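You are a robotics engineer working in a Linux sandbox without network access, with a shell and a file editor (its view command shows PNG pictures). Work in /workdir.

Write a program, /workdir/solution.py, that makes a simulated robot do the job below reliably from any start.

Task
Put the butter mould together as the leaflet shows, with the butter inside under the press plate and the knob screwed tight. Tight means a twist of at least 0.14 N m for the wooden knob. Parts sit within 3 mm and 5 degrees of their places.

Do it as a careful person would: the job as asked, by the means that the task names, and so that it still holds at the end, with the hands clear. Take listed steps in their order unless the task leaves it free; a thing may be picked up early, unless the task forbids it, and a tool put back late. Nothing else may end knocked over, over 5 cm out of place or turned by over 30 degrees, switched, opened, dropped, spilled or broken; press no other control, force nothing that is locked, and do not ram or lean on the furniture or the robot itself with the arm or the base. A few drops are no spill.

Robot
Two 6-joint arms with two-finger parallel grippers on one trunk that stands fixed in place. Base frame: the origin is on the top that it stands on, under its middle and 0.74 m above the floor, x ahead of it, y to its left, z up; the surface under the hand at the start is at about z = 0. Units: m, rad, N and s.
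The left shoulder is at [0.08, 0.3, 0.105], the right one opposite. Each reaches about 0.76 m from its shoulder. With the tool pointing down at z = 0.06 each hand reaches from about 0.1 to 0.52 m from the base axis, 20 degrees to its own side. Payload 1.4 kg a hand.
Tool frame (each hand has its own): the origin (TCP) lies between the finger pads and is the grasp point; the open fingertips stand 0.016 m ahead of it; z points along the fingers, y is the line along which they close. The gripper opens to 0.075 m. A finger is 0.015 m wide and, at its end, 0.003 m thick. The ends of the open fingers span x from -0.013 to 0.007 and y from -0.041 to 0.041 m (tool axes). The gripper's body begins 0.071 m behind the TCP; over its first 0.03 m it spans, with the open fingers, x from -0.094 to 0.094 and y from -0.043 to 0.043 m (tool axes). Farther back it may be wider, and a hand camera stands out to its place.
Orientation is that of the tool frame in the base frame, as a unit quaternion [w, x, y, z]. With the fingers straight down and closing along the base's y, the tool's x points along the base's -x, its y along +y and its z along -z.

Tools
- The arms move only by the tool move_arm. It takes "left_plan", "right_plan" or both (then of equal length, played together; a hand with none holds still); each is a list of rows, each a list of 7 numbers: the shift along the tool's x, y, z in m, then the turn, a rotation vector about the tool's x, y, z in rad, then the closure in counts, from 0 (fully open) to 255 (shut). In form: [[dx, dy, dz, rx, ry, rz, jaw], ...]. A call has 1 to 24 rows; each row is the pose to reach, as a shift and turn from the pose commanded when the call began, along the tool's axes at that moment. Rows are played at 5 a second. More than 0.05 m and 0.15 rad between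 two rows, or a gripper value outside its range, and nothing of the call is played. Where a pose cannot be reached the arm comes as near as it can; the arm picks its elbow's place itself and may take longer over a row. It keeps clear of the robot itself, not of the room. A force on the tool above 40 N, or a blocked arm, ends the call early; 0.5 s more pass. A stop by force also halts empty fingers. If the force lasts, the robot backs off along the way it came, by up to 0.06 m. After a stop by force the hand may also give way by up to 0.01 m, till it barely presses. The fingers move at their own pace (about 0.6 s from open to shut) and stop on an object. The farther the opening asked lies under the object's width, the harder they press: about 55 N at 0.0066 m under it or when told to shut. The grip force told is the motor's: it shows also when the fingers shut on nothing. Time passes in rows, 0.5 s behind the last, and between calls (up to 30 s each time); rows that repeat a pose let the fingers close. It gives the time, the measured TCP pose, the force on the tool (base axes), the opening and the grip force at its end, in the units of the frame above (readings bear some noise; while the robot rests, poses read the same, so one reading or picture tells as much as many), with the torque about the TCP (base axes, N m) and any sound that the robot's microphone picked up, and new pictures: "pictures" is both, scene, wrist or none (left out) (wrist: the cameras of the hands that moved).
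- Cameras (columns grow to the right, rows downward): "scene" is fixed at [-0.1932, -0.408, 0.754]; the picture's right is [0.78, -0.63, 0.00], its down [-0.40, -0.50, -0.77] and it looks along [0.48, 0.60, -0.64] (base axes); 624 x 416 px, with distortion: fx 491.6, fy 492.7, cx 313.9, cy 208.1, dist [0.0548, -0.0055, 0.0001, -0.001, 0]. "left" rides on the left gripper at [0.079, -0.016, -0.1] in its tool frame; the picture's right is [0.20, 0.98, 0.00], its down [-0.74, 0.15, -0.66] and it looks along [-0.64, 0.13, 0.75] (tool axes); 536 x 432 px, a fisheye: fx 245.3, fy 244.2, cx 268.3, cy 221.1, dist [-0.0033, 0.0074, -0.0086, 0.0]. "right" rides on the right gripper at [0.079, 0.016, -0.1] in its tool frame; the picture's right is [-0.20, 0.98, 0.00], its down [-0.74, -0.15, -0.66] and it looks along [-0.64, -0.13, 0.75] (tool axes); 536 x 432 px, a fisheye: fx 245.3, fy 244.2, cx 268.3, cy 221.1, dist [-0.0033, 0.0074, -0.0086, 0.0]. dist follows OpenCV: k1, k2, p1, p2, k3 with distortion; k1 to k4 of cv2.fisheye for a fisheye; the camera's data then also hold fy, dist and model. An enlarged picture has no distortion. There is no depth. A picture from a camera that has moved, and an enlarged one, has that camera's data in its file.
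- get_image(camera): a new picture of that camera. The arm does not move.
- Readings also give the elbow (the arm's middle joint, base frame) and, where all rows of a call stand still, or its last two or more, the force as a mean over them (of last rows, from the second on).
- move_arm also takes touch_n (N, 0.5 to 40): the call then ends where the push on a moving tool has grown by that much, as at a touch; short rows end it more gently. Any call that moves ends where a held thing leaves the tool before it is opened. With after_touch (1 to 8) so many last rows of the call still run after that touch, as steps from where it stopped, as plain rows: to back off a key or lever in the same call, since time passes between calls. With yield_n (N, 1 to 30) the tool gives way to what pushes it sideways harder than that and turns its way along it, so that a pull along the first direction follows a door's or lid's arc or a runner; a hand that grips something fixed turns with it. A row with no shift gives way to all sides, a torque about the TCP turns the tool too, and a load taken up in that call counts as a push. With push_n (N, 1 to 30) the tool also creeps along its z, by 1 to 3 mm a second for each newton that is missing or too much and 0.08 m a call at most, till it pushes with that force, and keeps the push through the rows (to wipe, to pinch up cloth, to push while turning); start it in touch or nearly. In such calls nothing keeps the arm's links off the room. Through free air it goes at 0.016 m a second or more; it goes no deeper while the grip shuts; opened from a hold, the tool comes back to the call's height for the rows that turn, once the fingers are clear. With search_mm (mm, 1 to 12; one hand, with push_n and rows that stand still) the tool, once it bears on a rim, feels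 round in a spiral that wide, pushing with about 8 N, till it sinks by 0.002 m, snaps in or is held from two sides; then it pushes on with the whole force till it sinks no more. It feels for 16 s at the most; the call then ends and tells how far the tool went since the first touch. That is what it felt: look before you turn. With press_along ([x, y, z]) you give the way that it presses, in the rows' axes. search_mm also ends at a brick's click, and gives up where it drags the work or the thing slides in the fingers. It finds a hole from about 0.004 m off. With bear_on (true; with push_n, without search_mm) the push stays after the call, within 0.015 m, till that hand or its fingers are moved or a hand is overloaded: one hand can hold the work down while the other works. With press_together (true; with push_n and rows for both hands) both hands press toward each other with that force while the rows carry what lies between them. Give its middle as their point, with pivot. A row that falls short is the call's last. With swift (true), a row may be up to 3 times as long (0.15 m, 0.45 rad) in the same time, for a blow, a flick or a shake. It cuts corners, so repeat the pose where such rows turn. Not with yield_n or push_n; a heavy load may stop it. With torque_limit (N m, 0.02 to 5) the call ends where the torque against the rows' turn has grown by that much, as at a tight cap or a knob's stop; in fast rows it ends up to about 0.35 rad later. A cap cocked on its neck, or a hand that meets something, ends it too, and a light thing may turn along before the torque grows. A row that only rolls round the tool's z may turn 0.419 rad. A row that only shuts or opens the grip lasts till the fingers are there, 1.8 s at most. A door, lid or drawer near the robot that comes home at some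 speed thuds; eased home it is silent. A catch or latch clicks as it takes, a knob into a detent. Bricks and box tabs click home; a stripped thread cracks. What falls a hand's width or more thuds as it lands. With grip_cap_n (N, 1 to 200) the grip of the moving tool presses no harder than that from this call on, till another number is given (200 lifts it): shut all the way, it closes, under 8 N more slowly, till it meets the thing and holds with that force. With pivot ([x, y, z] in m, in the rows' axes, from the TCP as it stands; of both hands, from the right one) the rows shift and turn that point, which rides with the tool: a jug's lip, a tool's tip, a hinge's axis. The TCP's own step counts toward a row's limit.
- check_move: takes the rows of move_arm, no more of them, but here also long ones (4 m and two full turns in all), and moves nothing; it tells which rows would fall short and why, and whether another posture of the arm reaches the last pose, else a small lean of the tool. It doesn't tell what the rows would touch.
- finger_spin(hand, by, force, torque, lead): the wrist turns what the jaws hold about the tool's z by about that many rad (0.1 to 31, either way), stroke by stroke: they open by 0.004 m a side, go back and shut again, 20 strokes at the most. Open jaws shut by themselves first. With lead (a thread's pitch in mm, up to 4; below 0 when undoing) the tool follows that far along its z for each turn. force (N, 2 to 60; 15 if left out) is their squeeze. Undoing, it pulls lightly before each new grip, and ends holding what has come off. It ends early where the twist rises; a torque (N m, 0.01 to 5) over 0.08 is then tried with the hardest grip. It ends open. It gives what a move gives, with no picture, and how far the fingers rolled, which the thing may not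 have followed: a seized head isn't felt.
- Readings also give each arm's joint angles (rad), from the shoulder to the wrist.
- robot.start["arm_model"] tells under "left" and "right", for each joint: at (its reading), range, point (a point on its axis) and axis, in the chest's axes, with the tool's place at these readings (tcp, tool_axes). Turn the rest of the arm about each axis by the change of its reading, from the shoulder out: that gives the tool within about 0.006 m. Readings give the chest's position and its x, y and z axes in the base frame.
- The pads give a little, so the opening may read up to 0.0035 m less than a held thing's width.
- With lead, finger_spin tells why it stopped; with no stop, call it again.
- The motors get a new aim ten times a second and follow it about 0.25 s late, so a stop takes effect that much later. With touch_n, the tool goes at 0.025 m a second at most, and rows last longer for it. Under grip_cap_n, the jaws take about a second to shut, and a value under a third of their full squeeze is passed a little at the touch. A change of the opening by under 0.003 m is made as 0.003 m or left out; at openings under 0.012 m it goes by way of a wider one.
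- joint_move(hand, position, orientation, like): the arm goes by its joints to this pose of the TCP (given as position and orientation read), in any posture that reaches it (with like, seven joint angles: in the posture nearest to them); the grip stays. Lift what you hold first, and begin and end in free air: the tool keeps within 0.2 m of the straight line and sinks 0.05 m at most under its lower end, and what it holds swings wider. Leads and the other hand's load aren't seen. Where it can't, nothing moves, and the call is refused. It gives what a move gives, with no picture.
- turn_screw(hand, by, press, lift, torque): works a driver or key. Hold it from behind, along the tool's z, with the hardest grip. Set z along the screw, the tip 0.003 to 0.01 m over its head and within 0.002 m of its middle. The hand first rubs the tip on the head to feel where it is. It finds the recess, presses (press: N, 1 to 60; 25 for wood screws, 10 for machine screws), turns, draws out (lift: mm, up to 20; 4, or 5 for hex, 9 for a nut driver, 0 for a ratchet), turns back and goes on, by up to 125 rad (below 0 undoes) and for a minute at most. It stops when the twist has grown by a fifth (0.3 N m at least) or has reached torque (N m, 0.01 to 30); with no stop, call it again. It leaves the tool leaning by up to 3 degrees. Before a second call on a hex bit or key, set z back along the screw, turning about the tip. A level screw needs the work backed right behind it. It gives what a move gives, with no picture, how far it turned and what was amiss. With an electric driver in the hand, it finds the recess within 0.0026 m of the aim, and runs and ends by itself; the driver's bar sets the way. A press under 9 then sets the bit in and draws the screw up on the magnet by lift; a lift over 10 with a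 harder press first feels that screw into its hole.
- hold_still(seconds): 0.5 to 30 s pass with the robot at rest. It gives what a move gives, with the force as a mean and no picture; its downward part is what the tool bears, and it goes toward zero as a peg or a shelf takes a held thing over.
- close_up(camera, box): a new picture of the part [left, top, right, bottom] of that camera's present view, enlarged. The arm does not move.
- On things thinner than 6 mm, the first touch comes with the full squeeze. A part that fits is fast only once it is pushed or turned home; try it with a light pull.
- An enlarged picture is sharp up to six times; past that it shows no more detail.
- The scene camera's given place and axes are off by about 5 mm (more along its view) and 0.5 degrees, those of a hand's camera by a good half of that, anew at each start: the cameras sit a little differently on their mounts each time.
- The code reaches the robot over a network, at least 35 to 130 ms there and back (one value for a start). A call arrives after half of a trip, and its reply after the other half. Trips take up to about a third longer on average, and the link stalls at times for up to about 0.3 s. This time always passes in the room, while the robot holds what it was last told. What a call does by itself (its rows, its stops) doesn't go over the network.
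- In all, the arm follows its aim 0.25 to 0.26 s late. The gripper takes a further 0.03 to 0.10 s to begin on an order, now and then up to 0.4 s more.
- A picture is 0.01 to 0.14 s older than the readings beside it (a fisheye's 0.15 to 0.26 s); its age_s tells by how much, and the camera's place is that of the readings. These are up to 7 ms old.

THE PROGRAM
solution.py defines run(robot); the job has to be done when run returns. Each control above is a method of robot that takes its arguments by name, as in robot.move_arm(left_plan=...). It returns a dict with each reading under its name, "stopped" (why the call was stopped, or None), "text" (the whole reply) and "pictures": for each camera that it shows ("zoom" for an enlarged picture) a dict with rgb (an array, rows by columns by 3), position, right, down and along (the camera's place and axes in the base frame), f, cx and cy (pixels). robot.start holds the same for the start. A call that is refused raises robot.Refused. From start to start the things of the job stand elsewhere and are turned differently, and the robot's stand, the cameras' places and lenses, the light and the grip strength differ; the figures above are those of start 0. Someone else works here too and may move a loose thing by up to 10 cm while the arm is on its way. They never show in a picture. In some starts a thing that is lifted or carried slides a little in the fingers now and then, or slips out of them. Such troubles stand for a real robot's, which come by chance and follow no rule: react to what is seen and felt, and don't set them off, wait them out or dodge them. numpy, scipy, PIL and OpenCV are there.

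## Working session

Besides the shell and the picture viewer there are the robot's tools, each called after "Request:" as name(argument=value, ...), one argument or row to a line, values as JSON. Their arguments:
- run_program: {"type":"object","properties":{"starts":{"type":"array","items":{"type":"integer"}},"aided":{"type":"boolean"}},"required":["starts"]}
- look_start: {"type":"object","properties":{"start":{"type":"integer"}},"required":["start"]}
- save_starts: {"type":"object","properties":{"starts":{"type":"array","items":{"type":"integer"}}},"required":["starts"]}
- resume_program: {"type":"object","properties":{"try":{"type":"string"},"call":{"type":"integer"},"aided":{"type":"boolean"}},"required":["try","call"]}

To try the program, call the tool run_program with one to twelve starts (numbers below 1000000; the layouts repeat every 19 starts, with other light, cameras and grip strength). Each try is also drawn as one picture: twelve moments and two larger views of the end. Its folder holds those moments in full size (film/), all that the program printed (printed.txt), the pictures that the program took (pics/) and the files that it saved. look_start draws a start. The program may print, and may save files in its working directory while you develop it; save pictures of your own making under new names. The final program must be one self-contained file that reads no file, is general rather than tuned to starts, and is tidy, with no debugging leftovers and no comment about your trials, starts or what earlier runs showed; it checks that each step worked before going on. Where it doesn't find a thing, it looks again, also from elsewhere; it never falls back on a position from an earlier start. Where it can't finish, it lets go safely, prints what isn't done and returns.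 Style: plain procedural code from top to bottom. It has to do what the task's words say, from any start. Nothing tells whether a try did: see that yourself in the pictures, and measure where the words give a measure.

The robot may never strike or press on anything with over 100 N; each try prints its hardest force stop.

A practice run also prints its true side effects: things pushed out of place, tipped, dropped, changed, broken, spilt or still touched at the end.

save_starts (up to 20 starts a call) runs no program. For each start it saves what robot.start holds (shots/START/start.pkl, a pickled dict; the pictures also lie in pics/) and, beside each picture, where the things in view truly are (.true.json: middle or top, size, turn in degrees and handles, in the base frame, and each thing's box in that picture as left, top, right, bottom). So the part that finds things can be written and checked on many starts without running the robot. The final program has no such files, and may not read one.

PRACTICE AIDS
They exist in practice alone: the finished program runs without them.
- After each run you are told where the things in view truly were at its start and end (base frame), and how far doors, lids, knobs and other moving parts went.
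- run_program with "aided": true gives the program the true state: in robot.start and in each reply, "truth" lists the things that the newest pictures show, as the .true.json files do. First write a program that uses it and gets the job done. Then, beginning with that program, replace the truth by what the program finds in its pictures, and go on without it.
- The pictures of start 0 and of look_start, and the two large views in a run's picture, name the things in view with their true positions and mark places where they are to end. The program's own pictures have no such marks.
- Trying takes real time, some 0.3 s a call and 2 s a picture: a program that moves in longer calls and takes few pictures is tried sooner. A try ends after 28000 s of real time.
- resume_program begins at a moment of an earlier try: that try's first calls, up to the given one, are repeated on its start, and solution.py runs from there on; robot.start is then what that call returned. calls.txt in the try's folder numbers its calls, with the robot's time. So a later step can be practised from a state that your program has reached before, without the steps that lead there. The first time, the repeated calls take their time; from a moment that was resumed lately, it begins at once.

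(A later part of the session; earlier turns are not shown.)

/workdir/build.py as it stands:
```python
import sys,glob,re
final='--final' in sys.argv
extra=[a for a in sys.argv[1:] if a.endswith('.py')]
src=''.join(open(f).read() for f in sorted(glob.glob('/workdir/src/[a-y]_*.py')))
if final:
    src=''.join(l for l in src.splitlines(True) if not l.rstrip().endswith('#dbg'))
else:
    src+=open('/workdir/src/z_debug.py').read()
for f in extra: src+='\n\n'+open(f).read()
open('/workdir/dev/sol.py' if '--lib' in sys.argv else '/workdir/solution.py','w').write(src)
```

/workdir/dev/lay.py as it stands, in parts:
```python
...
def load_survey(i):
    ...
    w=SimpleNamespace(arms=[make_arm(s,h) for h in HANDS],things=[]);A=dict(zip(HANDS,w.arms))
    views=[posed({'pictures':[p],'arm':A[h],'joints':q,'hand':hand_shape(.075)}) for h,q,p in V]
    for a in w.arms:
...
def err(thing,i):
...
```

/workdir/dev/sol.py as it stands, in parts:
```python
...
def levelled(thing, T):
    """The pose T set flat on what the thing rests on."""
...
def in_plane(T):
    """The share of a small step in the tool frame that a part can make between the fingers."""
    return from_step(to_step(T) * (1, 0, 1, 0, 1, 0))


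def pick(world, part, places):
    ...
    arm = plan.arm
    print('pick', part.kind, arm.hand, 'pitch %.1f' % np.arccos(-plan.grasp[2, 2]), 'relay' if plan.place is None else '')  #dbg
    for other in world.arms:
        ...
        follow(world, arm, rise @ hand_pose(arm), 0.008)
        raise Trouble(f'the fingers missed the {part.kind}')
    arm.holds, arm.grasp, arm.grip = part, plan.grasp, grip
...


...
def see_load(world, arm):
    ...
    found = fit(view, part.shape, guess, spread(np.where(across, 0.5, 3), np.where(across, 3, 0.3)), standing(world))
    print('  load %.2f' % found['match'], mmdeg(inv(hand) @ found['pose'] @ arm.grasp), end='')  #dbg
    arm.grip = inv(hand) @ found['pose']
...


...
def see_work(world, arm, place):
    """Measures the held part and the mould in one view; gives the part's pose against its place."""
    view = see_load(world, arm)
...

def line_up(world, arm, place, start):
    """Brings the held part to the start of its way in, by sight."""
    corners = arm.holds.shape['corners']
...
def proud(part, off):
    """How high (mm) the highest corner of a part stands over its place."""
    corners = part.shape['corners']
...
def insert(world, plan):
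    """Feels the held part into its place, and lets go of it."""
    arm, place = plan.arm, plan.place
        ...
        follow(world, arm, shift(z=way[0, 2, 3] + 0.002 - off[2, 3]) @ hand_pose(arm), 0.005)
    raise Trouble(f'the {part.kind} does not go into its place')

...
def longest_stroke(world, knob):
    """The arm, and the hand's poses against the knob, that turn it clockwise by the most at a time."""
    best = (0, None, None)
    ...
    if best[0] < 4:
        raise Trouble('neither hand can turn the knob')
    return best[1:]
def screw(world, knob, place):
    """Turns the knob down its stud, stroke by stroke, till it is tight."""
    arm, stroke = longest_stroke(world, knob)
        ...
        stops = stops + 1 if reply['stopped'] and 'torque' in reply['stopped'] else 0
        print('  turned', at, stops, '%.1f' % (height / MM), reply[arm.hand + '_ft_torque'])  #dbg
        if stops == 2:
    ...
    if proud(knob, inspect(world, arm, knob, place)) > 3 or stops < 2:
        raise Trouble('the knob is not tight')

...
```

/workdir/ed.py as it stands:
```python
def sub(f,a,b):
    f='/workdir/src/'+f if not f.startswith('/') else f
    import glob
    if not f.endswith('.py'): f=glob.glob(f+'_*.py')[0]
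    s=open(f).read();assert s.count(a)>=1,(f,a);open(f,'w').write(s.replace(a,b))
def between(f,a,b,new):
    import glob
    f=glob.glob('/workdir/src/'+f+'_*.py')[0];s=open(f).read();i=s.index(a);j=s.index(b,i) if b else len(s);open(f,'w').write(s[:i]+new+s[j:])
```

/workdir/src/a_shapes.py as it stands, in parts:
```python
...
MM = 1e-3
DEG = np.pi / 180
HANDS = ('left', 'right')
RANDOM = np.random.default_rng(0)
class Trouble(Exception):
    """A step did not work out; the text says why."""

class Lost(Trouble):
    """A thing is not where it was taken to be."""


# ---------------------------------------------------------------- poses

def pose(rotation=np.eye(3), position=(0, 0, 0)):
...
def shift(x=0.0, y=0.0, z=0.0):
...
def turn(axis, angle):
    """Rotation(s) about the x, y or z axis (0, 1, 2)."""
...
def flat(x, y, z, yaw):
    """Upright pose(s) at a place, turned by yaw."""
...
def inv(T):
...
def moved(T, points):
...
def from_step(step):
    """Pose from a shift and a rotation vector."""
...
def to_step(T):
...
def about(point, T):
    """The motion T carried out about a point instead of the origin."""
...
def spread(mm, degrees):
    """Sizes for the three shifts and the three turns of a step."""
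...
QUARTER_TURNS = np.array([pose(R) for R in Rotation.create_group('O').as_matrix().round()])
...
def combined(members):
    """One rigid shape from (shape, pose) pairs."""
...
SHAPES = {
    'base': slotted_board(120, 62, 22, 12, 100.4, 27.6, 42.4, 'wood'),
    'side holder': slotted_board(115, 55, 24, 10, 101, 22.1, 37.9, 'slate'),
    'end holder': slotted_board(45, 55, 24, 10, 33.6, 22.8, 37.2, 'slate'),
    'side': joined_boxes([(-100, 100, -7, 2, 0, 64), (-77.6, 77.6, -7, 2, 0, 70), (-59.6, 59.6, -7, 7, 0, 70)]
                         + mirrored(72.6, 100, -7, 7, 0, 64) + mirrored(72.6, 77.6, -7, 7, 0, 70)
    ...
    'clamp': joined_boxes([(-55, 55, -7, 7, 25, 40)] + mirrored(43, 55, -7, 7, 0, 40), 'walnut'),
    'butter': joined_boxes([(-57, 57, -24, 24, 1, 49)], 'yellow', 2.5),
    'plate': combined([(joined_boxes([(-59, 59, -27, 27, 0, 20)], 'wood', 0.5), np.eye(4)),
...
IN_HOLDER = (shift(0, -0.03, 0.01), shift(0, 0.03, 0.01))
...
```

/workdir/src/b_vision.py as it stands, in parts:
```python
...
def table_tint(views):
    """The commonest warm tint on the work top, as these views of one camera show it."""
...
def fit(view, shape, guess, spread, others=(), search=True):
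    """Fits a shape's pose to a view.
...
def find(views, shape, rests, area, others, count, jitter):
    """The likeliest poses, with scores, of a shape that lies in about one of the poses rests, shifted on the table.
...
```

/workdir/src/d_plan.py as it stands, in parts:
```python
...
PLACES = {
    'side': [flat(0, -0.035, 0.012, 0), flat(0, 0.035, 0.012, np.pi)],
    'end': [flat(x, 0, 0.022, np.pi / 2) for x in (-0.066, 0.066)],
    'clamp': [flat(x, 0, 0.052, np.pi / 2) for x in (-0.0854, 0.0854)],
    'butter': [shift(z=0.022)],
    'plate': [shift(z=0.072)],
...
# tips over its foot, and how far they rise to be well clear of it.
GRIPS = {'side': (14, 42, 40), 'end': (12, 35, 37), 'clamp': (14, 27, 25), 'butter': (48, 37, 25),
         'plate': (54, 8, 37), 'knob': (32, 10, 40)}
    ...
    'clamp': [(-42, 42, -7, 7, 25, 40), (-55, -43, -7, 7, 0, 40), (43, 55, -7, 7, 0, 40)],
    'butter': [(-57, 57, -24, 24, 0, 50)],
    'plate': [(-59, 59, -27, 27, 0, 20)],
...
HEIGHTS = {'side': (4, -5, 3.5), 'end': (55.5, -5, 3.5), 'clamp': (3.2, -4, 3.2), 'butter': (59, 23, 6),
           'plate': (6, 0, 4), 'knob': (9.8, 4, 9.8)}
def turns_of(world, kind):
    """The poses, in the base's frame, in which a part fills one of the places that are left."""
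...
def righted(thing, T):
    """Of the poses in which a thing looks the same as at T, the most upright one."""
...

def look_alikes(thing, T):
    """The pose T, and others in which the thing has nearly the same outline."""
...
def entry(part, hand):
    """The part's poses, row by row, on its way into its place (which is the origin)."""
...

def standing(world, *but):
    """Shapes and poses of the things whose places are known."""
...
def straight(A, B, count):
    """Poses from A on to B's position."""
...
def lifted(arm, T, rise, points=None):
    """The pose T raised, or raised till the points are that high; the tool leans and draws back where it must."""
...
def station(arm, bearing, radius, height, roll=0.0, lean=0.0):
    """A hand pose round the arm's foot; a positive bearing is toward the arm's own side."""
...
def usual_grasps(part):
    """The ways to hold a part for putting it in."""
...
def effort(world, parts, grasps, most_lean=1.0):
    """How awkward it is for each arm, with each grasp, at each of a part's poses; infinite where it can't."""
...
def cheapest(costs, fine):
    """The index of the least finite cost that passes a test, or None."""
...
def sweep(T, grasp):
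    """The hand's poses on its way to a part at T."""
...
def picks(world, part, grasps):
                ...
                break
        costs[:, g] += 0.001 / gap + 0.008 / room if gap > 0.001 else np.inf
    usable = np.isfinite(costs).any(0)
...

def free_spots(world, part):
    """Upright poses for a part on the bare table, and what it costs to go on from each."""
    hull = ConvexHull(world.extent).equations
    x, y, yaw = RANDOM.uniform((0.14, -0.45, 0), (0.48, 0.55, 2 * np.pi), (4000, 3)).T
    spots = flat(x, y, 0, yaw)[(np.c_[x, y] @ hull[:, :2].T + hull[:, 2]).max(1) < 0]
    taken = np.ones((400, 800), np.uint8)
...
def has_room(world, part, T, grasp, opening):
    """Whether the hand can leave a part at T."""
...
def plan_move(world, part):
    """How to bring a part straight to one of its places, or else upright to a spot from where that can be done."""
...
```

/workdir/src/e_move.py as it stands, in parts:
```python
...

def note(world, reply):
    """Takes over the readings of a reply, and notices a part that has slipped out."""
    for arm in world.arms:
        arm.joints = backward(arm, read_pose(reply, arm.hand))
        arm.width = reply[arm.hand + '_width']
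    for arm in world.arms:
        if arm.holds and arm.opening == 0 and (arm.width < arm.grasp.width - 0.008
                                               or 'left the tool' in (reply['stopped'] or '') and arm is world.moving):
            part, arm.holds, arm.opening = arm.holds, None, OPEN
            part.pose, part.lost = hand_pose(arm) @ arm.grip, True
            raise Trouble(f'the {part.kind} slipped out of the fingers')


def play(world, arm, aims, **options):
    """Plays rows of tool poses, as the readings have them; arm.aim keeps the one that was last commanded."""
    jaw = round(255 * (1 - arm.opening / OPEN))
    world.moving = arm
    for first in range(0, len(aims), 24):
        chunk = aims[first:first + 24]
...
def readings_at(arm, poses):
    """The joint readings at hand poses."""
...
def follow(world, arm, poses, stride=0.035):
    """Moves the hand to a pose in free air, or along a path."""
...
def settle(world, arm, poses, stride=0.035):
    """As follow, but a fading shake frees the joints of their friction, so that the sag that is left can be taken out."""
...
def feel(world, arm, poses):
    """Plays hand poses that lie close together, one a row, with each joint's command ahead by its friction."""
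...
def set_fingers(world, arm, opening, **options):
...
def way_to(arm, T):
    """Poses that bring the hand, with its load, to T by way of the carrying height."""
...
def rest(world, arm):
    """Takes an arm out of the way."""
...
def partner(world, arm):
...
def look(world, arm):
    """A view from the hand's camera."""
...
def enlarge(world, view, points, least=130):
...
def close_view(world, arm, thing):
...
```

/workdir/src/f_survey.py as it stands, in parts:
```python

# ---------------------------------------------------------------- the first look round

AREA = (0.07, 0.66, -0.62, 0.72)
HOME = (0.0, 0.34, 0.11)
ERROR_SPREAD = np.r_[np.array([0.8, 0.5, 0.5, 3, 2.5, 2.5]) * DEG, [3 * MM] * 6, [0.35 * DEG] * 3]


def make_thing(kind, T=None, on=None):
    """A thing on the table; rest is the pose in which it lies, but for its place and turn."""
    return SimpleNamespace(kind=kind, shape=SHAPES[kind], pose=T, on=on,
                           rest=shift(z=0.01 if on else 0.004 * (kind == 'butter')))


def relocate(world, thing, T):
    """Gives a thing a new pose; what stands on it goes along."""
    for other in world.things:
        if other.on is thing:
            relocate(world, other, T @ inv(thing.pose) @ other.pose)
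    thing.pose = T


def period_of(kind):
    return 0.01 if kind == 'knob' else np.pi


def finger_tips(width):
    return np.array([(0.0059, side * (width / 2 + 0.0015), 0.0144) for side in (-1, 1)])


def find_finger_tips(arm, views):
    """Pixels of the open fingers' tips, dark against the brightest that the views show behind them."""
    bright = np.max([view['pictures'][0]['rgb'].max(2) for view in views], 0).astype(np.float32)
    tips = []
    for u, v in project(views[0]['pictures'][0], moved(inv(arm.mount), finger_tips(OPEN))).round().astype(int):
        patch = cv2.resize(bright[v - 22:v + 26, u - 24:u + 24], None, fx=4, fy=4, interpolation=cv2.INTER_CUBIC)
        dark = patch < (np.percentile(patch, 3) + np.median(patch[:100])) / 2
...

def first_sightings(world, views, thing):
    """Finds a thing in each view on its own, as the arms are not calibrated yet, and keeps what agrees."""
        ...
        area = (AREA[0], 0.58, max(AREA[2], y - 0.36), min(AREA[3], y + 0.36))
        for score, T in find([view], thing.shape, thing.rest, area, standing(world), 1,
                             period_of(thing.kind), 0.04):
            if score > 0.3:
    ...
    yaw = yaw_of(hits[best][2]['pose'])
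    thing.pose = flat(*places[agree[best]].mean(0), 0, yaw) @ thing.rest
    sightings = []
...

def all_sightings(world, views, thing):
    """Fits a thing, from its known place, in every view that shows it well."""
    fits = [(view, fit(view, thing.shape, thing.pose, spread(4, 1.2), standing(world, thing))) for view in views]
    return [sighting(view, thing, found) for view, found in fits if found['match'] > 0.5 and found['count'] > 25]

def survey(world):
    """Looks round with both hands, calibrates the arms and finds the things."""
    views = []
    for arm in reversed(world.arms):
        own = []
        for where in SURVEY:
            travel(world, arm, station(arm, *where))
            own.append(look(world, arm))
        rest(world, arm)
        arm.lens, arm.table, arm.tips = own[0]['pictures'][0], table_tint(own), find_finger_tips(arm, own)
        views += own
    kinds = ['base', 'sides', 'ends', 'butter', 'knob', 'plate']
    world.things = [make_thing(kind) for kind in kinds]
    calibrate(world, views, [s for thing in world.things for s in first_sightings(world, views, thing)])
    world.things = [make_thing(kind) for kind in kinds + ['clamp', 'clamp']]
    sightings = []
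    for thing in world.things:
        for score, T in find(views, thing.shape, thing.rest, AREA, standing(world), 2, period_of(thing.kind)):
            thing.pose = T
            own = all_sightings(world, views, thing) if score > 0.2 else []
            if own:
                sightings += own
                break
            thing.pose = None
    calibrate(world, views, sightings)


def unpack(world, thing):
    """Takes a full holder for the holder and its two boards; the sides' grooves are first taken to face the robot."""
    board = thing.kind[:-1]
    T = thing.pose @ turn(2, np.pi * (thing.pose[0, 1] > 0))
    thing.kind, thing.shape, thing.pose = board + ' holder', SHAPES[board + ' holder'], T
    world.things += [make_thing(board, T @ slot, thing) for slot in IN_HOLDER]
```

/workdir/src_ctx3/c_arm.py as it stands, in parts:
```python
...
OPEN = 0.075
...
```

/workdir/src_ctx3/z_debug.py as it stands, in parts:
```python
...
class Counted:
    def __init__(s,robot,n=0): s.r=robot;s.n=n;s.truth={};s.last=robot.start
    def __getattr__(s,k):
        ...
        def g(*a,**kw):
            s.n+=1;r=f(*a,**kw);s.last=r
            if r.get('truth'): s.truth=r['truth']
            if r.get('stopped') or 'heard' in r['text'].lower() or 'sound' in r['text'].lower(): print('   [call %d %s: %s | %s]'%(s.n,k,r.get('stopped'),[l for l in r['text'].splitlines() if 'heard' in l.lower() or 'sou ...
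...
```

```bash
cd /workdir; python3 - <<'E'
from ed import *
between('e','def note(','def play','''def note(world, reply):
    """Takes over the readings of a reply, and notices a part that has slipped out."""
    for arm in world.arms:
        arm.joints = backward(arm, read_pose(reply, arm.hand))
        arm.width = reply[arm.hand + '_width']
    for arm in world.arms:
        part = arm.holds
        if part:
            part.pose = hand_pose(arm) @ arm.grip
        if part and arm.width < arm.grasp.width - 0.008:
            arm.holds, arm.opening, part.lost = None, OPEN, True
            raise Trouble(f'the {part.kind} slipped out of the fingers')


''')
sub('e',"    world.moving = arm\n","")
sub('a','''class Lost(Trouble):
    """A thing is not where it was taken to be."""


''','')
sub('a',"(-57, 57, -24, 24, 1, 49)","(-57, 57, -24, 24, 0, 48)")
sub('d',"'butter': [shift(z=0.022)]","'butter': [shift(z=0.023)]")
sub('d',"'butter': (48, 37, 25)","'butter': (48, 36, 25)")
sub('d',"[(-57, 57, -24, 24, 0, 50)]","[(-57, 57, -24, 24, 0, 48)]")
sub('d','''def free_spots(world, part):
    """Upright poses for a part on the bare table, and what it costs to go on from each."""''','''def free_spots(world, part, lying=np.eye(4)):
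    """Poses on the bare table for a part that lies in a certain way, and what it costs to go on from each."""''')
sub('d',"hull[:, 2]).max(1) < 0]","hull[:, 2]).max(1) < 0] @ lying")
sub('d',"0.001 / gap + 0.008 / room if gap","0.001 / gap + 0.008 / room + RANDOM.uniform(0, 0.3 * world.troubles) if gap")
sub('d','''def look_alikes(''','''def levelled(thing, T, floor):
    """The pose T set flat on a floor of this height."""
    tilt = np.cross(T[:3, :3] @ T[2, :3].round(), (0, 0, 1))
    T = about(moved(T, thing.shape['middle']), from_step(np.r_[0, 0, 0, tilt])) @ T
    return shift(z=floor - moved(T, thing.shape['corners'])[:, 2].min()) @ T


def look_alikes(''')

between('f','# -----','def finger_tips','''# ---------------------------------------------------------------- the first look round

AREA = (0.07, 0.66, -0.62, 0.72)
HOME = (0.0, 0.34, 0.11)
ERROR_SPREAD = np.r_[np.array([0.8, 0.5, 0.5, 3, 2.5, 2.5]) * DEG, [3 * MM] * 6, [0.35 * DEG] * 3]

# Where each hand stands to look round: bearing, radius, height, roll and lean.
STATIONS = ((0.1, 0.38, 0.16, 0.0, 0.2), (0.3, 0.35, 0.155, 1.2, 0.08), (0.8, 0.38, 0.165, 0.0, 0.2),
            (0.9, 0.21, 0.15, 0.0, 0.0), (0.0, 0.2, 0.15, 0.0, 0.0), (-0.9, 0.22, 0.15, 0.0, 0.0),
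            (-0.75, 0.34, 0.15, 0.9, 0.05), (-0.1, 0.35, 0.15, -1.4, 0.06))


def make_thing(kind, T=None, on=None):
    """A thing on the table; floor is the height of what it lies flat on, None where that isn't known."""
    return SimpleNamespace(kind=kind, shape=SHAPES[kind], pose=shift(0.3) if T is None else T, lost=T is None, on=on,
                           floor=0.01 if on else 0.005 * (kind == 'butter'))


def upright_rests(thing):
    """The poses, but for its place, in which a thing may stand at first."""
    return flat(0, 0, thing.floor, np.arange(0, 0.1 if thing.kind == 'knob' else np.pi, 7.5 * DEG))


def look_round(world, stations):
    """Views from some stations, given as (arm, hand pose)."""
    views = []
    for arm, T in stations:
        if views:
            rest(world, partner(world, arm))
        follow(world, arm, way_to(arm, T))
        views.append(look(world, arm))
    return views


''')
sub('f','''        for score, T in find([view], thing.shape, thing.rest, area, standing(world), 1,
                             period_of(thing.kind), 0.04):''','''        for score, T in find([view], thing.shape, upright_rests(thing), area, standing(world), 1, spread(4, 2.5)):''')
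sub('f',"    thing.pose = flat(*places[agree[best]].mean(0), 0, yaw) @ thing.rest","    thing.pose, thing.lost = flat(*places[agree[best]].mean(0), thing.floor, yaw), False")
between('f','def standing','def first_sightings','')
between('f','def survey(',None,'''def survey(world):
    """Looks round with both hands, calibrates the arms and finds the things."""
    views = []
    for arm in world.arms:
        own = look_round(world, [(arm, station(arm, *where)) for where in STATIONS])
        rest(world, arm)
        arm.lens, arm.table, arm.tips = own[0]['pictures'][0], table_tint(own), find_finger_tips(arm, own)
        views += own
    kinds = ['base', 'sides', 'ends', 'butter', 'knob', 'plate']
    world.things = [make_thing(kind) for kind in kinds]
    calibrate(world, views, [s for thing in world.things for s in first_sightings(world, views, thing)])
    world.things = [make_thing(kind) for kind in kinds + ['clamp', 'clamp']]
    sightings = []
    for thing in world.things:
        jitter = spread((4, 4, 0), (0, 0, 3))
        for score, T in find(views, thing.shape, upright_rests(thing), AREA, standing(world), 2, jitter):
            own = all_sightings(world, views, thing, T) if score > 0.2 and thing.lost else []
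            if own:
                thing.pose, thing.lost = T, False
                sightings += own
    calibrate(world, views, sightings)
    pickle.dump([bare(v) for v in views], open('survey.pkl', 'wb')) if KEEP[0] else 0  #dbg


def take_stock(world):
    """Notes the mould, the boards in their holders, the butter's dish, and how far the free table surely reaches."""
    world.mould = world.things[0]
    world.extent = [t.pose[:2, 3] for t in world.things] + [arm.points[0, :2] for arm in world.arms]
    for thing in list(world.things):
        if thing.kind in ('sides', 'ends'):
            board = thing.kind[:-1]
            thing.kind, thing.shape = board + ' holder', SHAPES[board + ' holder']
            world.things += [make_thing(board) if thing.lost else make_thing(board, thing.pose @ slot, thing)
                             for slot in IN_HOLDER]
        if thing.kind == 'butter' and not thing.lost:
            world.things.append(make_thing('dish', shift(z=-thing.floor) @ thing.pose))


# ---------------------------------------------------------------- keeping track of things

def lose(thing):
    thing.lost = True
    return Trouble(f'the {thing.kind} is not where it was')


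def relocate(world, thing, T):
    """Gives a thing a new pose; what stands on it goes along."""
    for other in world.things:
        if other.on is thing:
            relocate(world, other, T @ inv(thing.pose) @ other.pose)
    for arm in world.arms:
        if arm.holds is thing:
            arm.grip = inv(hand_pose(arm)) @ T
    thing.pose = T


def fit_resting(world, view, thing, T):
    """Fits a thing that lies about at T."""
    if thing.floor is None:
        return fit(view, thing.shape, T, spread(3, 2), standing(world, thing))
    upward = abs(T[2, :3]) > 0.7
    doubt = spread(np.where(upward, 1.5, 3), np.where(upward, 1.3, 0.5))
    return fit(view, thing.shape, levelled(thing, T, thing.floor), doubt, standing(world, thing))


def refit(world, view, thing):
    """Corrects a thing's pose from a view; tells whether it is still there."""
    found = fit_resting(world, view, thing, thing.pose)
    if thing is not world.mould:  #dbg
        print('  refit', thing.kind, '%.2f' % found['match'], found['count'], mmdeg(inv(thing.pose) @ found['pose']))  #dbg
        keep('refit', view, thing.kind, thing.pose, thing.floor, standing(world, thing), world.robot.truth)  #dbg
        snap(view, [(thing.shape, found['pose'])], 'refit_' + thing.kind[:5])  #dbg
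    else:  #dbg
        print(' mould %.2f' % found['match'], end='')  #dbg
    if found['match'] > 0.28:
        relocate(world, thing, found['pose'])
    return found['match'] > 0.28


def turned_otherwise(world, view, part):
    """Tells a part's pose from those that look nearly alike; true if it was mistaken."""
    poses = look_alikes(part, part.pose)
    fits = [fit_resting(world, view, part, T) for T in poses] if len(poses) > 1 else [{'match': 1}]
    best = np.argmax([found['match'] + 0.02 * (k == 0) for k, found in enumerate(fits)])
    if len(poses) > 1: print('  alike', ['%.2f' % f['match'] for f in fits])  #dbg
    if best:
        relocate(world, part, righted(part, fits[best]['pose']))
    return best > 0


def fit_in_all(world, views, thing, T):
    """Fits a thing near T to several views together; gives how well they bear it out, and the pose."""
    others = standing(world, thing)
    for doubt in (spread(5, 4), spread(2.5, 1.5)):
        fits = [found for view in views if (found := fit(view, thing.shape, T, doubt, others))['count'] > 20]
        weights = [found['match'] ** 4 * inv(4 * inv(found['information'] + np.diag(doubt ** -2)) + np.diag(spread(1, 0.3) ** 2))
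                   for found in fits]
        if not fits:
            return 0.0, T
        pull = sum(weight @ to_step(inv(T) @ found['pose']) for weight, found in zip(weights, fits))
        T = T @ from_step(np.linalg.solve(sum(weights) + 1e-3 * np.eye(6), pull))
    return sum(found['match'] * found['count'] for found in fits) / (40 + sum(found['count'] for found in fits)), T


def any_rests(thing):
    """Poses, but for its place, in which a fallen thing may lie: flat on the table, or aslant on something."""
    count = 3000
    aslant = RANDOM.random(count) < 0.6
    poses = flat(0, 0, 0, RANDOM.uniform(0, 2 * np.pi, count)) @ turn(0, aslant * RANDOM.normal(0, 0.4, count))
    poses = poses @ turn(2, RANDOM.uniform(0, 2 * np.pi, count)) @ RANDOM.choice(QUARTER_TURNS, count)
    poses = poses @ shift(*-thing.shape['middle'])
    floors = aslant * RANDOM.choice([0, 0, 0, 0.012, 0.024, 0.04, 0.06, 0.08], count)
    poses[:, 2, 3] += floors - moved(poses, thing.shape['corners'])[..., 2].min(1)
    return poses


def search(world, views, thing, area):
    """The pose of a thing that the views bear out best, and how well."""
    if thing is world.mould:
        rests, jitter = turn(2, np.arange(0, 2 * np.pi, 7.5 * DEG)), spread((4, 4, 0), (0, 0, 3))
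    else:
        rests, jitter = any_rests(thing), spread(5, 6)
    poses = [T for _, T in find(views, thing.shape, rests, area, standing(world, thing), 12, jitter)[:6]]
    if thing.kind in PLACES and not world.mould.lost:
        poses += [world.mould.pose @ place for place in world.places[thing.kind]]
    fits = [fit_in_all(world, views, thing, T) for T in poses + [thing.pose]]
    print('  search', ['%.2f' % f[0] for f in fits])  #dbg
    fits += [fit_in_all(world, views, thing, T) for T in look_alikes(thing, max(fits, key=lambda pair: pair[0])[1])[1:]]
    return max(fits, key=lambda pair: pair[0])


def seek(world, thing):
    """Finds a lost thing: first from the nearest stations, then from all, then from others."""
    x, y = thing.pose[:2, 3]
    stations = [(arm, station(arm, *where)) for arm in world.arms for where in STATIONS]
    nearest = np.argsort([np.hypot(*T[:2, 3] - (x, y)) for _, T in stations])
    others = [(arm, station(arm, *np.add(where, (0.25, -0.03, 0, -0.5 * np.sign(where[3] + 0.1), 0))))
              for arm in world.arms for where in STATIONS]
    views = []
    for batch, area in (([stations[i] for i in sorted(nearest[:4])], (x - 0.2, x + 0.2, y - 0.2, y + 0.2)),
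                        ([stations[i] for i in sorted(nearest[4:])], AREA), (others, AREA)):
        rest(world, partner(world, batch[0][0]))
        views = views[:4] + look_round(world, batch)
        match, T = search(world, views, thing, area)
        print('SEEK', thing.kind, '%.2f' % match, T[:3, 3] * 1e3, T[2, :3], true_near(world, thing, T))  #dbg
        keep_seek(world, views, thing, area, T)  #dbg
        if match > 0.42:
            lies_flat = abs(T[2, :3]).max() > 0.995 and moved(T, thing.shape['corners'])[:, 2].min() < 0.004
            thing.floor, thing.on, thing.lost = 0.0 if lies_flat else None, None, False
            T = levelled(thing, T, 0) if lies_flat else T
            thing.pose = T if thing is world.mould else righted(thing, T)
            return
    raise Trouble(f'the {thing.kind} is nowhere to be seen')
''')
sub('f','''def all_sightings(world, views, thing):
    """Fits a thing, from its known place, in every view that shows it well."""
    fits = [(view, fit(view, thing.shape, thing.pose, spread(4, 1.2), standing(world, thing))) for view in views]''','''def all_sightings(world, views, thing, T):
    """Fits a thing near T in every view that shows it well."""
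    fits = [(view, fit(view, thing.shape, T, spread(4, 1.2), standing(world, thing))) for view in views]''')
E
cat > src/g_task.py <<'E'


# ---------------------------------------------------------------- picking up

def in_plane(T):
    """The share of a small step in the tool frame that a part can make between the fingers."""
    return from_step(to_step(T) * (1, 0, 1, 0, 1, 0))


def take(world, arm, part, grasp):
    """Brings the open fingers round a part by sight, and shuts them on it."""
    arm.opening = grasp.opening
    settle(world, arm, way_to(arm, part.pose @ grasp.hover))
    for attempt in range(3):
        view = close_view(world, arm, part)
        if part.on:
            refit(world, view, part.on)
        if not refit(world, view, part):
            raise lose(part)
        if not attempt and turned_otherwise(world, view, part):
            raise Trouble(f'the {part.kind} lies another way round')
        if np.linalg.norm((part.pose @ grasp.hover - hand_pose(arm))[:3, 3]) < 0.004:
            break
        settle(world, arm, part.pose @ grasp.hover, 0.008)
    way = sweep(part.pose, grasp)
    feel(world, arm, way)
    if refit(world, close_view(world, arm, part), part):
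        if abs((inv(part.pose @ grasp.pose) @ hand_pose(arm))[1, 3]) > 0.0015:
            feel(world, arm, part.pose @ grasp.pose)
        grip = in_plane(inv(hand_pose(arm)) @ part.pose @ grasp.pose) @ inv(grasp.pose)
        set_fingers(world, arm, 0, grip_cap_n=5 if part.kind == 'butter' else 200)
        print('  width', arm.width)  #dbg
        if abs(arm.width - grasp.width) < 0.005:
            arm.holds, arm.grasp, arm.grip = part, grasp, grip
            part.on = part.floor = None
            return
        set_fingers(world, arm, grasp.opening)
    feel(world, arm, way[::-1])
    raise Trouble(f'the fingers missed the {part.kind}')


def see_load(world, arm):
    """Measures how the part sits in the hand, where it may have slid; gives the view."""
    part = arm.holds
    view = look(world, arm)
    hand = hand_pose(arm)
    guess = hand @ in_plane(arm.grip @ arm.grasp.pose) @ inv(arm.grasp.pose)
    points = moved(guess, part.shape['point'])
    reach = moved(arm.grip, part.shape['point'])[:, 0]
    enlarge(world, view, points[reach > reach.max() - 0.02])
    enlarge(world, view, points[reach > 0], 220)
    across = abs(arm.grip[1, :3]) > 0.7
    doubt = spread(np.where(across, 0.5, 3), np.where(across, 3, 0.3))
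    keep('load', view, part.kind, guess, standing(world, part))  #dbg
    slides = [np.zeros(6)] + [spread((x, 0, z), (0, tilt, 0)) for x, z, tilt in
                              ((8, 0, 0), (-8, 0, 0), (0, 8, 0), (0, 0, 8), (0, 0, -8))]
    fits = [fit(view, part.shape, hand @ from_step(slide) @ inv(hand) @ guess, doubt, standing(world, part)) for slide in slides]
    found = fits[np.argmax([found['match'] + 0.04 * (k == 0) for k, found in enumerate(fits)])]
    print('  load %.2f' % found['match'], '' if found is fits[0] else 'SLID(%.2f)' % fits[0]['match'], mmdeg(inv(hand) @ found['pose'] @ arm.grasp.pose), end='')  #dbg
    relocate(world, part, found['pose'])
    return view


def let_go(world, arm, room):
    """Opens the fingers by this much and draws them off the part."""
    arm.holds = None
    set_fingers(world, arm, min(OPEN, arm.width + room))
    away = (hand_pose(arm) @ inv(arm.grasp.pose))[:3, :3] @ (arm.grasp.hover - arm.grasp.pose)[:3, 3]
    feel(world, arm, [lifted(arm, shift(*share * away) @ hand_pose(arm), 0) for share in np.linspace(0.15, 1.1, 7)])


def hand_over(world, plan):
    """Holds the part out, and lets the other hand take it from the top."""
    giver, part = plan.arm, plan.arm.holds
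    follow(world, giver, way_to(giver, plan.meeting @ inv(giver.grip)))
    see_load(world, giver)
    settle(world, giver, plan.meeting @ inv(giver.grip), 0.008)
    take(world, partner(world, giver), part, plan.second)
    let_go(world, giver, 0.02)
    rest(world, giver)


# ---------------------------------------------------------------- putting down

def see_work(world, arm, place):
    """Measures the held part and the mould in one view; gives the part's pose against its place."""
    view = see_load(world, arm)
    if not refit(world, view, world.mould):
        raise lose(world.mould)
    off = inv(world.mould.pose @ place) @ arm.holds.pose
    print(' off', mmdeg(off), true_height(world, arm.holds, place))  #dbg
    keep('work', view, arm.holds.kind, world.mould.shape, world.mould.pose, place, arm.holds.pose, world.robot.truth)  #dbg
    snap(view, [(arm.holds.shape, arm.holds.pose), (world.mould.shape, world.mould.pose)], 'work_' + arm.holds.kind)  #dbg
    return off


def line_up(world, arm, place, start):
    """Brings the held part to the start of its way in, by sight."""
    corners = arm.holds.shape['corners']
    for attempt in range(3):
        settle(world, arm, world.mould.pose @ place @ start @ inv(arm.grip), 0.005)
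        if abs(moved(see_work(world, arm, place), corners) - moved(start, corners)).max() < 0.004:
            return


def proud(part, off):
    """How high (mm) the highest corner of a part stands over its place."""
    corners = part.shape['corners']
    return (moved(off, corners) - corners)[:, 2].max() / MM


def sinking(top, bottom):
    """The poses, row by row, of a part that is lowered in its guides with a slight shake."""
    rows = np.arange(1, 19)
    return flat(0.7 * MM * np.sin(rows * np.pi / 2), MM * np.sin(rows * np.pi / 3), np.interp(rows, (0, 15), (top, bottom)), 0)


def insert(world, arm, place):
    """Feels the held part into its place, and lets go of it."""
    part = arm.holds
    way = entry(part, arm.grasp.pose)
    found_way, bottom, _ = HEIGHTS[part.kind]
    follow(world, arm, way_to(arm, shift(z=0.005) @ world.mould.pose @ place @ way[0] @ inv(arm.grip)))
    see_work(world, arm, place)
    for aside in (0, 0, 1, -1, 1.5, -1.5):
        line_up(world, arm, place, way[0])
        feel(world, arm, world.mould.pose @ place @ shift(y=aside * MM) @ way @ inv(arm.grip))
        off = see_work(world, arm, place)
        print('TRIAL', part.kind, proud(part, off) < found_way, '%.1f' % proud(part, off), mmdeg(off), true_height(world, part, place))  #dbg
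        if proud(part, off) < found_way:
            if way[-1, 2, 3] > (bottom + 1) * MM:
                feel(world, arm, world.mould.pose @ place @ sinking(way[-1, 2, 3], bottom * MM) @ inv(arm.grip))
            let_go(world, arm, 0.006 if part.kind == 'clamp' else 0.01)
            part.pose, part.on = shift(z=0.008 * (part.kind == 'knob')) @ world.mould.pose @ place, world.mould
            return
        follow(world, arm, shift(z=max(way[0, 2, 3] + 0.002 - off[2, 3], 0)) @ hand_pose(arm), 0.005)
    raise Trouble(f'the {part.kind} does not go into its place')


def set_down(world, arm):
    """Stands the held part on a free spot, or lays it there if it is not held for that."""
    part, grasp = arm.holds, arm.grasp
    rest(world, partner(world, arm))
    held_side_up = max(QUARTER_TURNS, key=lambda R: R[2] @ (grasp.hover - grasp.pose)[:, 3])
    for lying in (np.eye(4), levelled(part, held_side_up, 0)):
        spots, onward = free_spots(world, part, lying)
        index = cheapest(effort(world, spots, [grasp])[world.arms.index(arm), 0] + onward,
                         lambda k: has_room(world, part, spots[k], grasp, grasp.opening))
        if index:
            spot = spots[index]
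            follow(world, arm, way_to(arm, shift(z=0.02) @ spot @ inv(arm.grip)))
            see_load(world, arm)
            settle(world, arm, shift(z=0.012) @ spot @ inv(arm.grip), 0.005)
            feel(world, arm, straight(shift(z=0.012), shift(z=-0.004), 9) @ spot @ inv(arm.grip))
            let_go(world, arm, 0.014)
            part.pose, part.floor = righted(part, levelled(part, spot, 0)), 0.0
            print('\nSET DOWN', part.kind, spot[:3, 3] * 1e3, true_near(world, part, spot))  #dbg
            return
    raise Trouble(f'there is no room to set the {part.kind} down')


def bring(world, part):
    """Takes a part to one of its places, or else into the hand that is to stand it up elsewhere."""
    plan = plan_move(world, part)
    arm = plan.arm
    print('pick', part.kind, arm.hand, 'pitch %.1f' % np.arccos(-(part.pose @ plan.grasp.pose)[2, 2]), 'width', plan.grasp.width, 'handover' if plan.second else 'relay' if plan.place is None else '')  #dbg
    rest(world, partner(world, arm))
    take(world, arm, part, plan.grasp)
    follow(world, arm, lifted(arm, hand_pose(arm), 0.02), 0.005)
    if plan.second:
        hand_over(world, plan)
    if plan.place is not None:
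        insert(world, arm, plan.place)


def inspect(world, arm, part, place):
    """Measures a part that lies at its place; gives its pose against that place."""
    view = close_view(world, arm, part)
    enlarge(world, view, part.pose[:3, 3], 250)
    part.on, part.floor = world.mould, None
    if not refit(world, view, world.mould):
        raise lose(world.mould)
    found = fit(view, part.shape, part.pose, spread((2, 1.5, 3), (1, 2, 0.7)), standing(world, part))
    off = inv(world.mould.pose @ place) @ found['pose']
    print('\nINSPECT', part.kind, '%.2f' % found['match'], found['count'], '%.1f' % proud(part, off), mmdeg(off), true_height(world, part, place))  #dbg
    keep('insp', view, part.kind, world.mould.shape, world.mould.pose, place, part.pose, world.robot.truth)  #dbg
    snap(view, [(part.shape, found['pose']), (world.mould.shape, world.mould.pose)], 'insp_' + part.kind)  #dbg
    if found['match'] < 0.28:
        raise lose(part)
    part.pose = found['pose']
    return off


# ---------------------------------------------------------------- screwing the knob on

PITCH = 0.00125
TWIST = 0.3  # N m: well over what counts as tight, and well under what turns the mould on the table
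STEP = 0.13


def longest_stroke(world, knob):
    """The arm, and the hand's poses against the knob, that turn it clockwise by the most at a time."""
    best = (0, None, None)
    grasps = [grasp for grasp in usual_grasps(knob) if grasp.pose[1, 1] > 0.999]
    for arm, grasp in itertools.product(world.arms, grasps):
        poses = turn(2, -np.arange(0, 4 * np.pi, STEP)) @ grasp.pose
        room = slack(arm, flat(*knob.pose[:2, 3], world.mould.pose[2, 3] + 0.102, 0) @ poses)
        for fine, run in itertools.groupby(range(len(poses)), lambda i: room[i] > 0.05):
            run = list(run)[:25]
            worth = fine * len(run) * (1 - 0.5 * np.arccos(-grasp.pose[2, 2]))
            if worth > best[0]:
                best = (worth, arm, poses[run])
    if best[0] < 4:
        raise Trouble('neither hand can turn the knob')
    return best[1:]


def screw(world, knob, place):
    """Turns the knob down its stud, stroke by stroke, till it is tight."""
    arm, stroke = longest_stroke(world, knob)
    print('stroke', arm.hand, len(stroke), np.arccos(-stroke[0, 2, 2]))  #dbg
    rest(world, partner(world, arm))
    arm.opening = 0.05
    at, stops = len(stroke) // 2, 0
    settle(world, arm, way_to(arm, lifted(arm, flat(*knob.pose[:3, 3], 0) @ stroke[at], 0.04)))
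    height = inspect(world, arm, knob, place)[2, 3]
    seat = flat(*knob.pose[:2, 3], (world.mould.pose @ place)[2, 3], 0)
    follow(world, arm, shift(z=height) @ seat @ stroke[at], 0.008)
    for _ in range(round(110 / (STEP * len(stroke)))):
        poses = shift(z=height) @ seat @ stroke
        follow(world, arm, poses[at::-1])
        set_fingers(world, arm, 0, grip_cap_n=35)
        if abs(arm.width - 0.031) > 0.005:
            set_fingers(world, arm, 0.05)
            break
        if stops:
            poses = np.vstack([between(arm, a, b, 0.045) for a, b in zip(poses[:6], poses[1:])])
        reply = play(world, arm, forward(arm, readings_at(arm, shift(z=-0.002) @ poses[1:])), torque_limit=TWIST)
        at = np.argmin(abs(joints_at(arm, seat @ stroke)[:, 5] - arm.joints[5]))
        set_fingers(world, arm, 0.05)
        height = max(0, height - at * STEP / (2 * np.pi) * PITCH)
        stops = stops + 1 if 'torque' in (reply['stopped'] or '') else 0
        print('  turned', at, stops, '%.1f' % (height / MM), reply[arm.hand + '_ft_torque'])  #dbg
        if stops == 2:
            break
    follow(world, arm, [lifted(arm, hand_pose(arm), rise) for rise in (0.015, 0.03, 0.04)], 0.006)
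    knob.pose = shift(z=height) @ seat
    if proud(knob, inspect(world, arm, knob, place)) > 3 or stops < 2:
        raise Trouble('the knob is not tight')


# ---------------------------------------------------------------- the job

def accept(world, part):
    """If a part lies at one of its places, checks it from near, and makes it a piece of the mould if it is home."""
    places, corners = turns_of(world, part.kind), part.shape['corners']
    gaps = np.linalg.norm(moved(world.mould.pose @ places, corners) - moved(part.pose, corners), axis=-1).max(1)
    if gaps.min() > 0.015:
        return False
    place = places[gaps.argmin()]
    arm = min(world.arms, key=lambda arm: np.linalg.norm((hand_pose(arm) - part.pose)[:3, 3]))
    if np.linalg.norm((hand_pose(arm) - part.pose)[:2, 3]) > 0.03 or not part.on:
        vantages = [SimpleNamespace(pose=g.hover, hover=shift(z=0.03) @ g.hover) for g in usual_grasps(part)]
        costs = effort(world, shift(z=0.03 * (part.kind == 'butter')) @ part.pose, vantages)[..., 0]
        a, g = np.unravel_index(costs.argmin(), costs.shape)
        arm = world.arms[a]
        rest(world, partner(world, arm))
        follow(world, arm, way_to(arm, shift(z=0.03 * (part.kind == 'butter')) @ part.pose @ vantages[g].pose))
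    off = inspect(world, arm, part, place)
    if proud(part, off) > HEIGHTS[part.kind][2] or np.hypot(*off[:2, 3]) > 0.007:
        return False
    if part.kind == 'knob':
        screw(world, part, place)
    if part.kind == 'plate':
        world.places['knob'] = [shift(*(place @ off)[:2, 3]) @ PLACES['knob'][0]]
    world.things = [thing for thing in world.things if thing is not part]
    world.places[part.kind] = [T for T in world.places[part.kind] if np.linalg.norm((T - place)[:3, 3]) > 0.01]
    world.mould.shape = combined([(world.mould.shape, np.eye(4)), (part.shape, place @ shift(*off[:2, 3]))])
    return True


def next_step(world, kind):
    """Does the next thing that it takes to get a part of this kind into the mould."""
    part = next(thing for thing in world.things if thing.kind == kind)
    holders = [arm for arm in world.arms if arm.holds]
    if world.mould.lost:
        seek(world, world.mould)
    elif holders:
        set_down(world, holders[0])
    elif part.lost:
        seek(world, part)
    elif not accept(world, part):
        bring(world, part)


def assemble(world):
    """Puts the parts in, in the leaflet's order; gives up on a part after too many tries."""
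    for kind in PLACES:
        while world.places[kind]:
            left, world.troubles = len(world.places[kind]), 0
            checkpoint(world, kind + str(left), quiet=True)  #dbg
            for step in itertools.count():
                if len(world.places[kind]) < left:
                    break
                if world.troubles > 10 or step > 40:
                    raise Trouble(f'the {kind} could not be put in')
                try:
                    next_step(world, kind)
                except Trouble as trouble:
                    print(f'Trying again, as {trouble}.')
                    world.troubles += 1
                    checkpoint(world, 'trouble%d' % world.robot.n, quiet=True)  #dbg
                    if world.troubles > LIMIT[0]: raise  #dbg


def begin(robot):
    world = SimpleNamespace(robot=robot, arms=[make_arm(robot.start, hand) for hand in HANDS], things=[],
                            places=dict(PLACES), troubles=0)
    survey(world)
    take_stock(world)
    return world
E
cat >> src/z_debug.py <<'E'
LIMIT=[4]
def true_near(world,thing,T):
    c=moved(T,thing.shape['middle']);k={'base':'mould base'}.get(thing.kind,thing.kind)
    L=[t for t in world.robot.truth if k in t['name'] and 'holder' not in t['name'] and 'dish' not in t['name']]
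    if not L: return None
    t=min(L,key=lambda t:np.linalg.norm(t['centre']-c));return 'err',(c-t['centre'])*1e3,'tilt',t.get('tilt'),'vs %.0f'%np.degrees(np.arccos(np.clip(T[2,2],-1,1)))
def keep_seek(world,views,thing,area,T):
    SHOT[0]+=1
    ims=[overlay(v,[(thing.shape,T)]) for v in views[:4]]
    cv2.imwrite('v%03d_seek_%s.jpg'%(SHOT[0],thing.kind),np.vstack([np.hstack(ims[:2]),np.hstack(ims[2:])])[...,::-1],[1,92])
    r=world.robot;world.robot=None
    pickle.dump((world,[bare(v) for v in views],thing,area,T,getattr(r,'alltruth',None)),open('k%03d_seek.pkl'%SHOT[0],'wb'));world.robot=r
E
python3 - <<'E'
from ed import *
sub('z',"if r.get('truth'): s.truth=r['truth']","if r.get('truth'): s.truth=r['truth'];s.alltruth=(s.alltruth+[r['truth']])[-16:]")
sub('z',"s.truth={};","s.truth={};s.alltruth=[];")
sub('g',"[world.arms.index(arm), 0]","[HANDS.index(arm.hand), 0]")
E
cat > dev/x_stats.py <<'E'
@logged
def run(robot):
    KEEP[0]=True
    world=begin(Counted(robot))
    print([t.kind for t in world.things if t.lost],'lost')
    try:
        assemble(world)
        for arm in world.arms: rest(world,arm)
        print('DONE',file=sys.__stdout__)
    except Trouble as e:
        print('FAIL',e,file=sys.__stdout__);print('FAIL',e)
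E
python3 build.py --lib; python3 build.py dev/x_stats.py; cat > dev/t_survey.py <<'E'
from lay import *
import resource,time,sol
for i in map(int,sys.argv[1:]):
    w,views=load_survey(i)
    own={a.hand:[v for v in views if v['arm'] is a] for a in w.arms}
    sol.look_round=lambda world,st:own[st[0][0].hand];sol.rest=lambda *a:0
    t=time.time();survey(w)
    print(i,'%.0fs %.0fMB'%(time.time()-t,resource.getrusage(0).ru_maxrss/1e3),*[(t.kind,err(t,i) if not t.lost else 'LOST') for t in w.things])
    take_stock(w);w.places=dict(PLACES);w.troubles=0
    for k in PLACES:
        t=time.time();p=plan_move(w,next(t for t in w.things if t.kind==k));print(k,p.arm.hand,p.place is not None,'%.1fs'%(time.time()-t),end='; ')
    print()
E
sed -i "s/'hand':hand_shape(.075)/'screens':[(hand_shape(.075),None)]/" dev/lay.py; cd dev; python3 t_survey.py 0 3 & python3 t_survey.py 5 7 > o1.txt 2>&1; wait; cat o1.txt
```

```text
Traceback (most recent call last):
  File "/workdir/dev/t_survey.py", line 7, in <module>
    t=time.time();survey(w)
                  ~~~~~~^^^
  File "/workdir/dev/sol.py", line 1245, in survey
    calibrate(world, views, [s for thing in world.things for s in first_sightings(world, views, thing)])
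                                                                  ~~~~~~~~~~~~~~~^^^^^^^^^^^^^^^^^^^^^
  File "/workdir/dev/sol.py", line 1209, in first_sightings
    found = fit(view, thing.shape, T, spread(10, 3.5))
  File "/workdir/dev/sol.py", line 449, in fit
    steps, scores, information = settle(marks, steps, prior, origin, blurs)
                                 ~~~~~~^^^^^^^^^^^^^^^^^^^^^^^^^^^^^^^^^^^^
TypeError: settle() takes from 3 to 4 positional arguments but 5 were givenTraceback (most recent call last):
  File "/workdir/dev/t_survey.py", line 7, in <module>
    t=time.time();survey(w)
                  ~~~~~~^^^
  File "/workdir/dev/sol.py", line 1245, in survey
    calibrate(world, views, [s for thing in world.things for s in first_sightings(world, views, thing)])
                                                                  ~~~~~~~~~~~~~~~^^^^^^^^^^^^^^^^^^^^^
  File "/workdir/dev/sol.py", line 1209, in first_sightings
    found = fit(view, thing.shape, T, spread(10, 3.5))
  File "/workdir/dev/sol.py", line 449, in fit
    steps, scores, information = settle(marks, steps, prior, origin, blurs)
                                 ~~~~~~^^^^^^^^^^^^^^^^^^^^^^^^^^^^^^^^^^^^
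TypeError: settle() takes from 3 to 4 positional arguments but 5 were given
```

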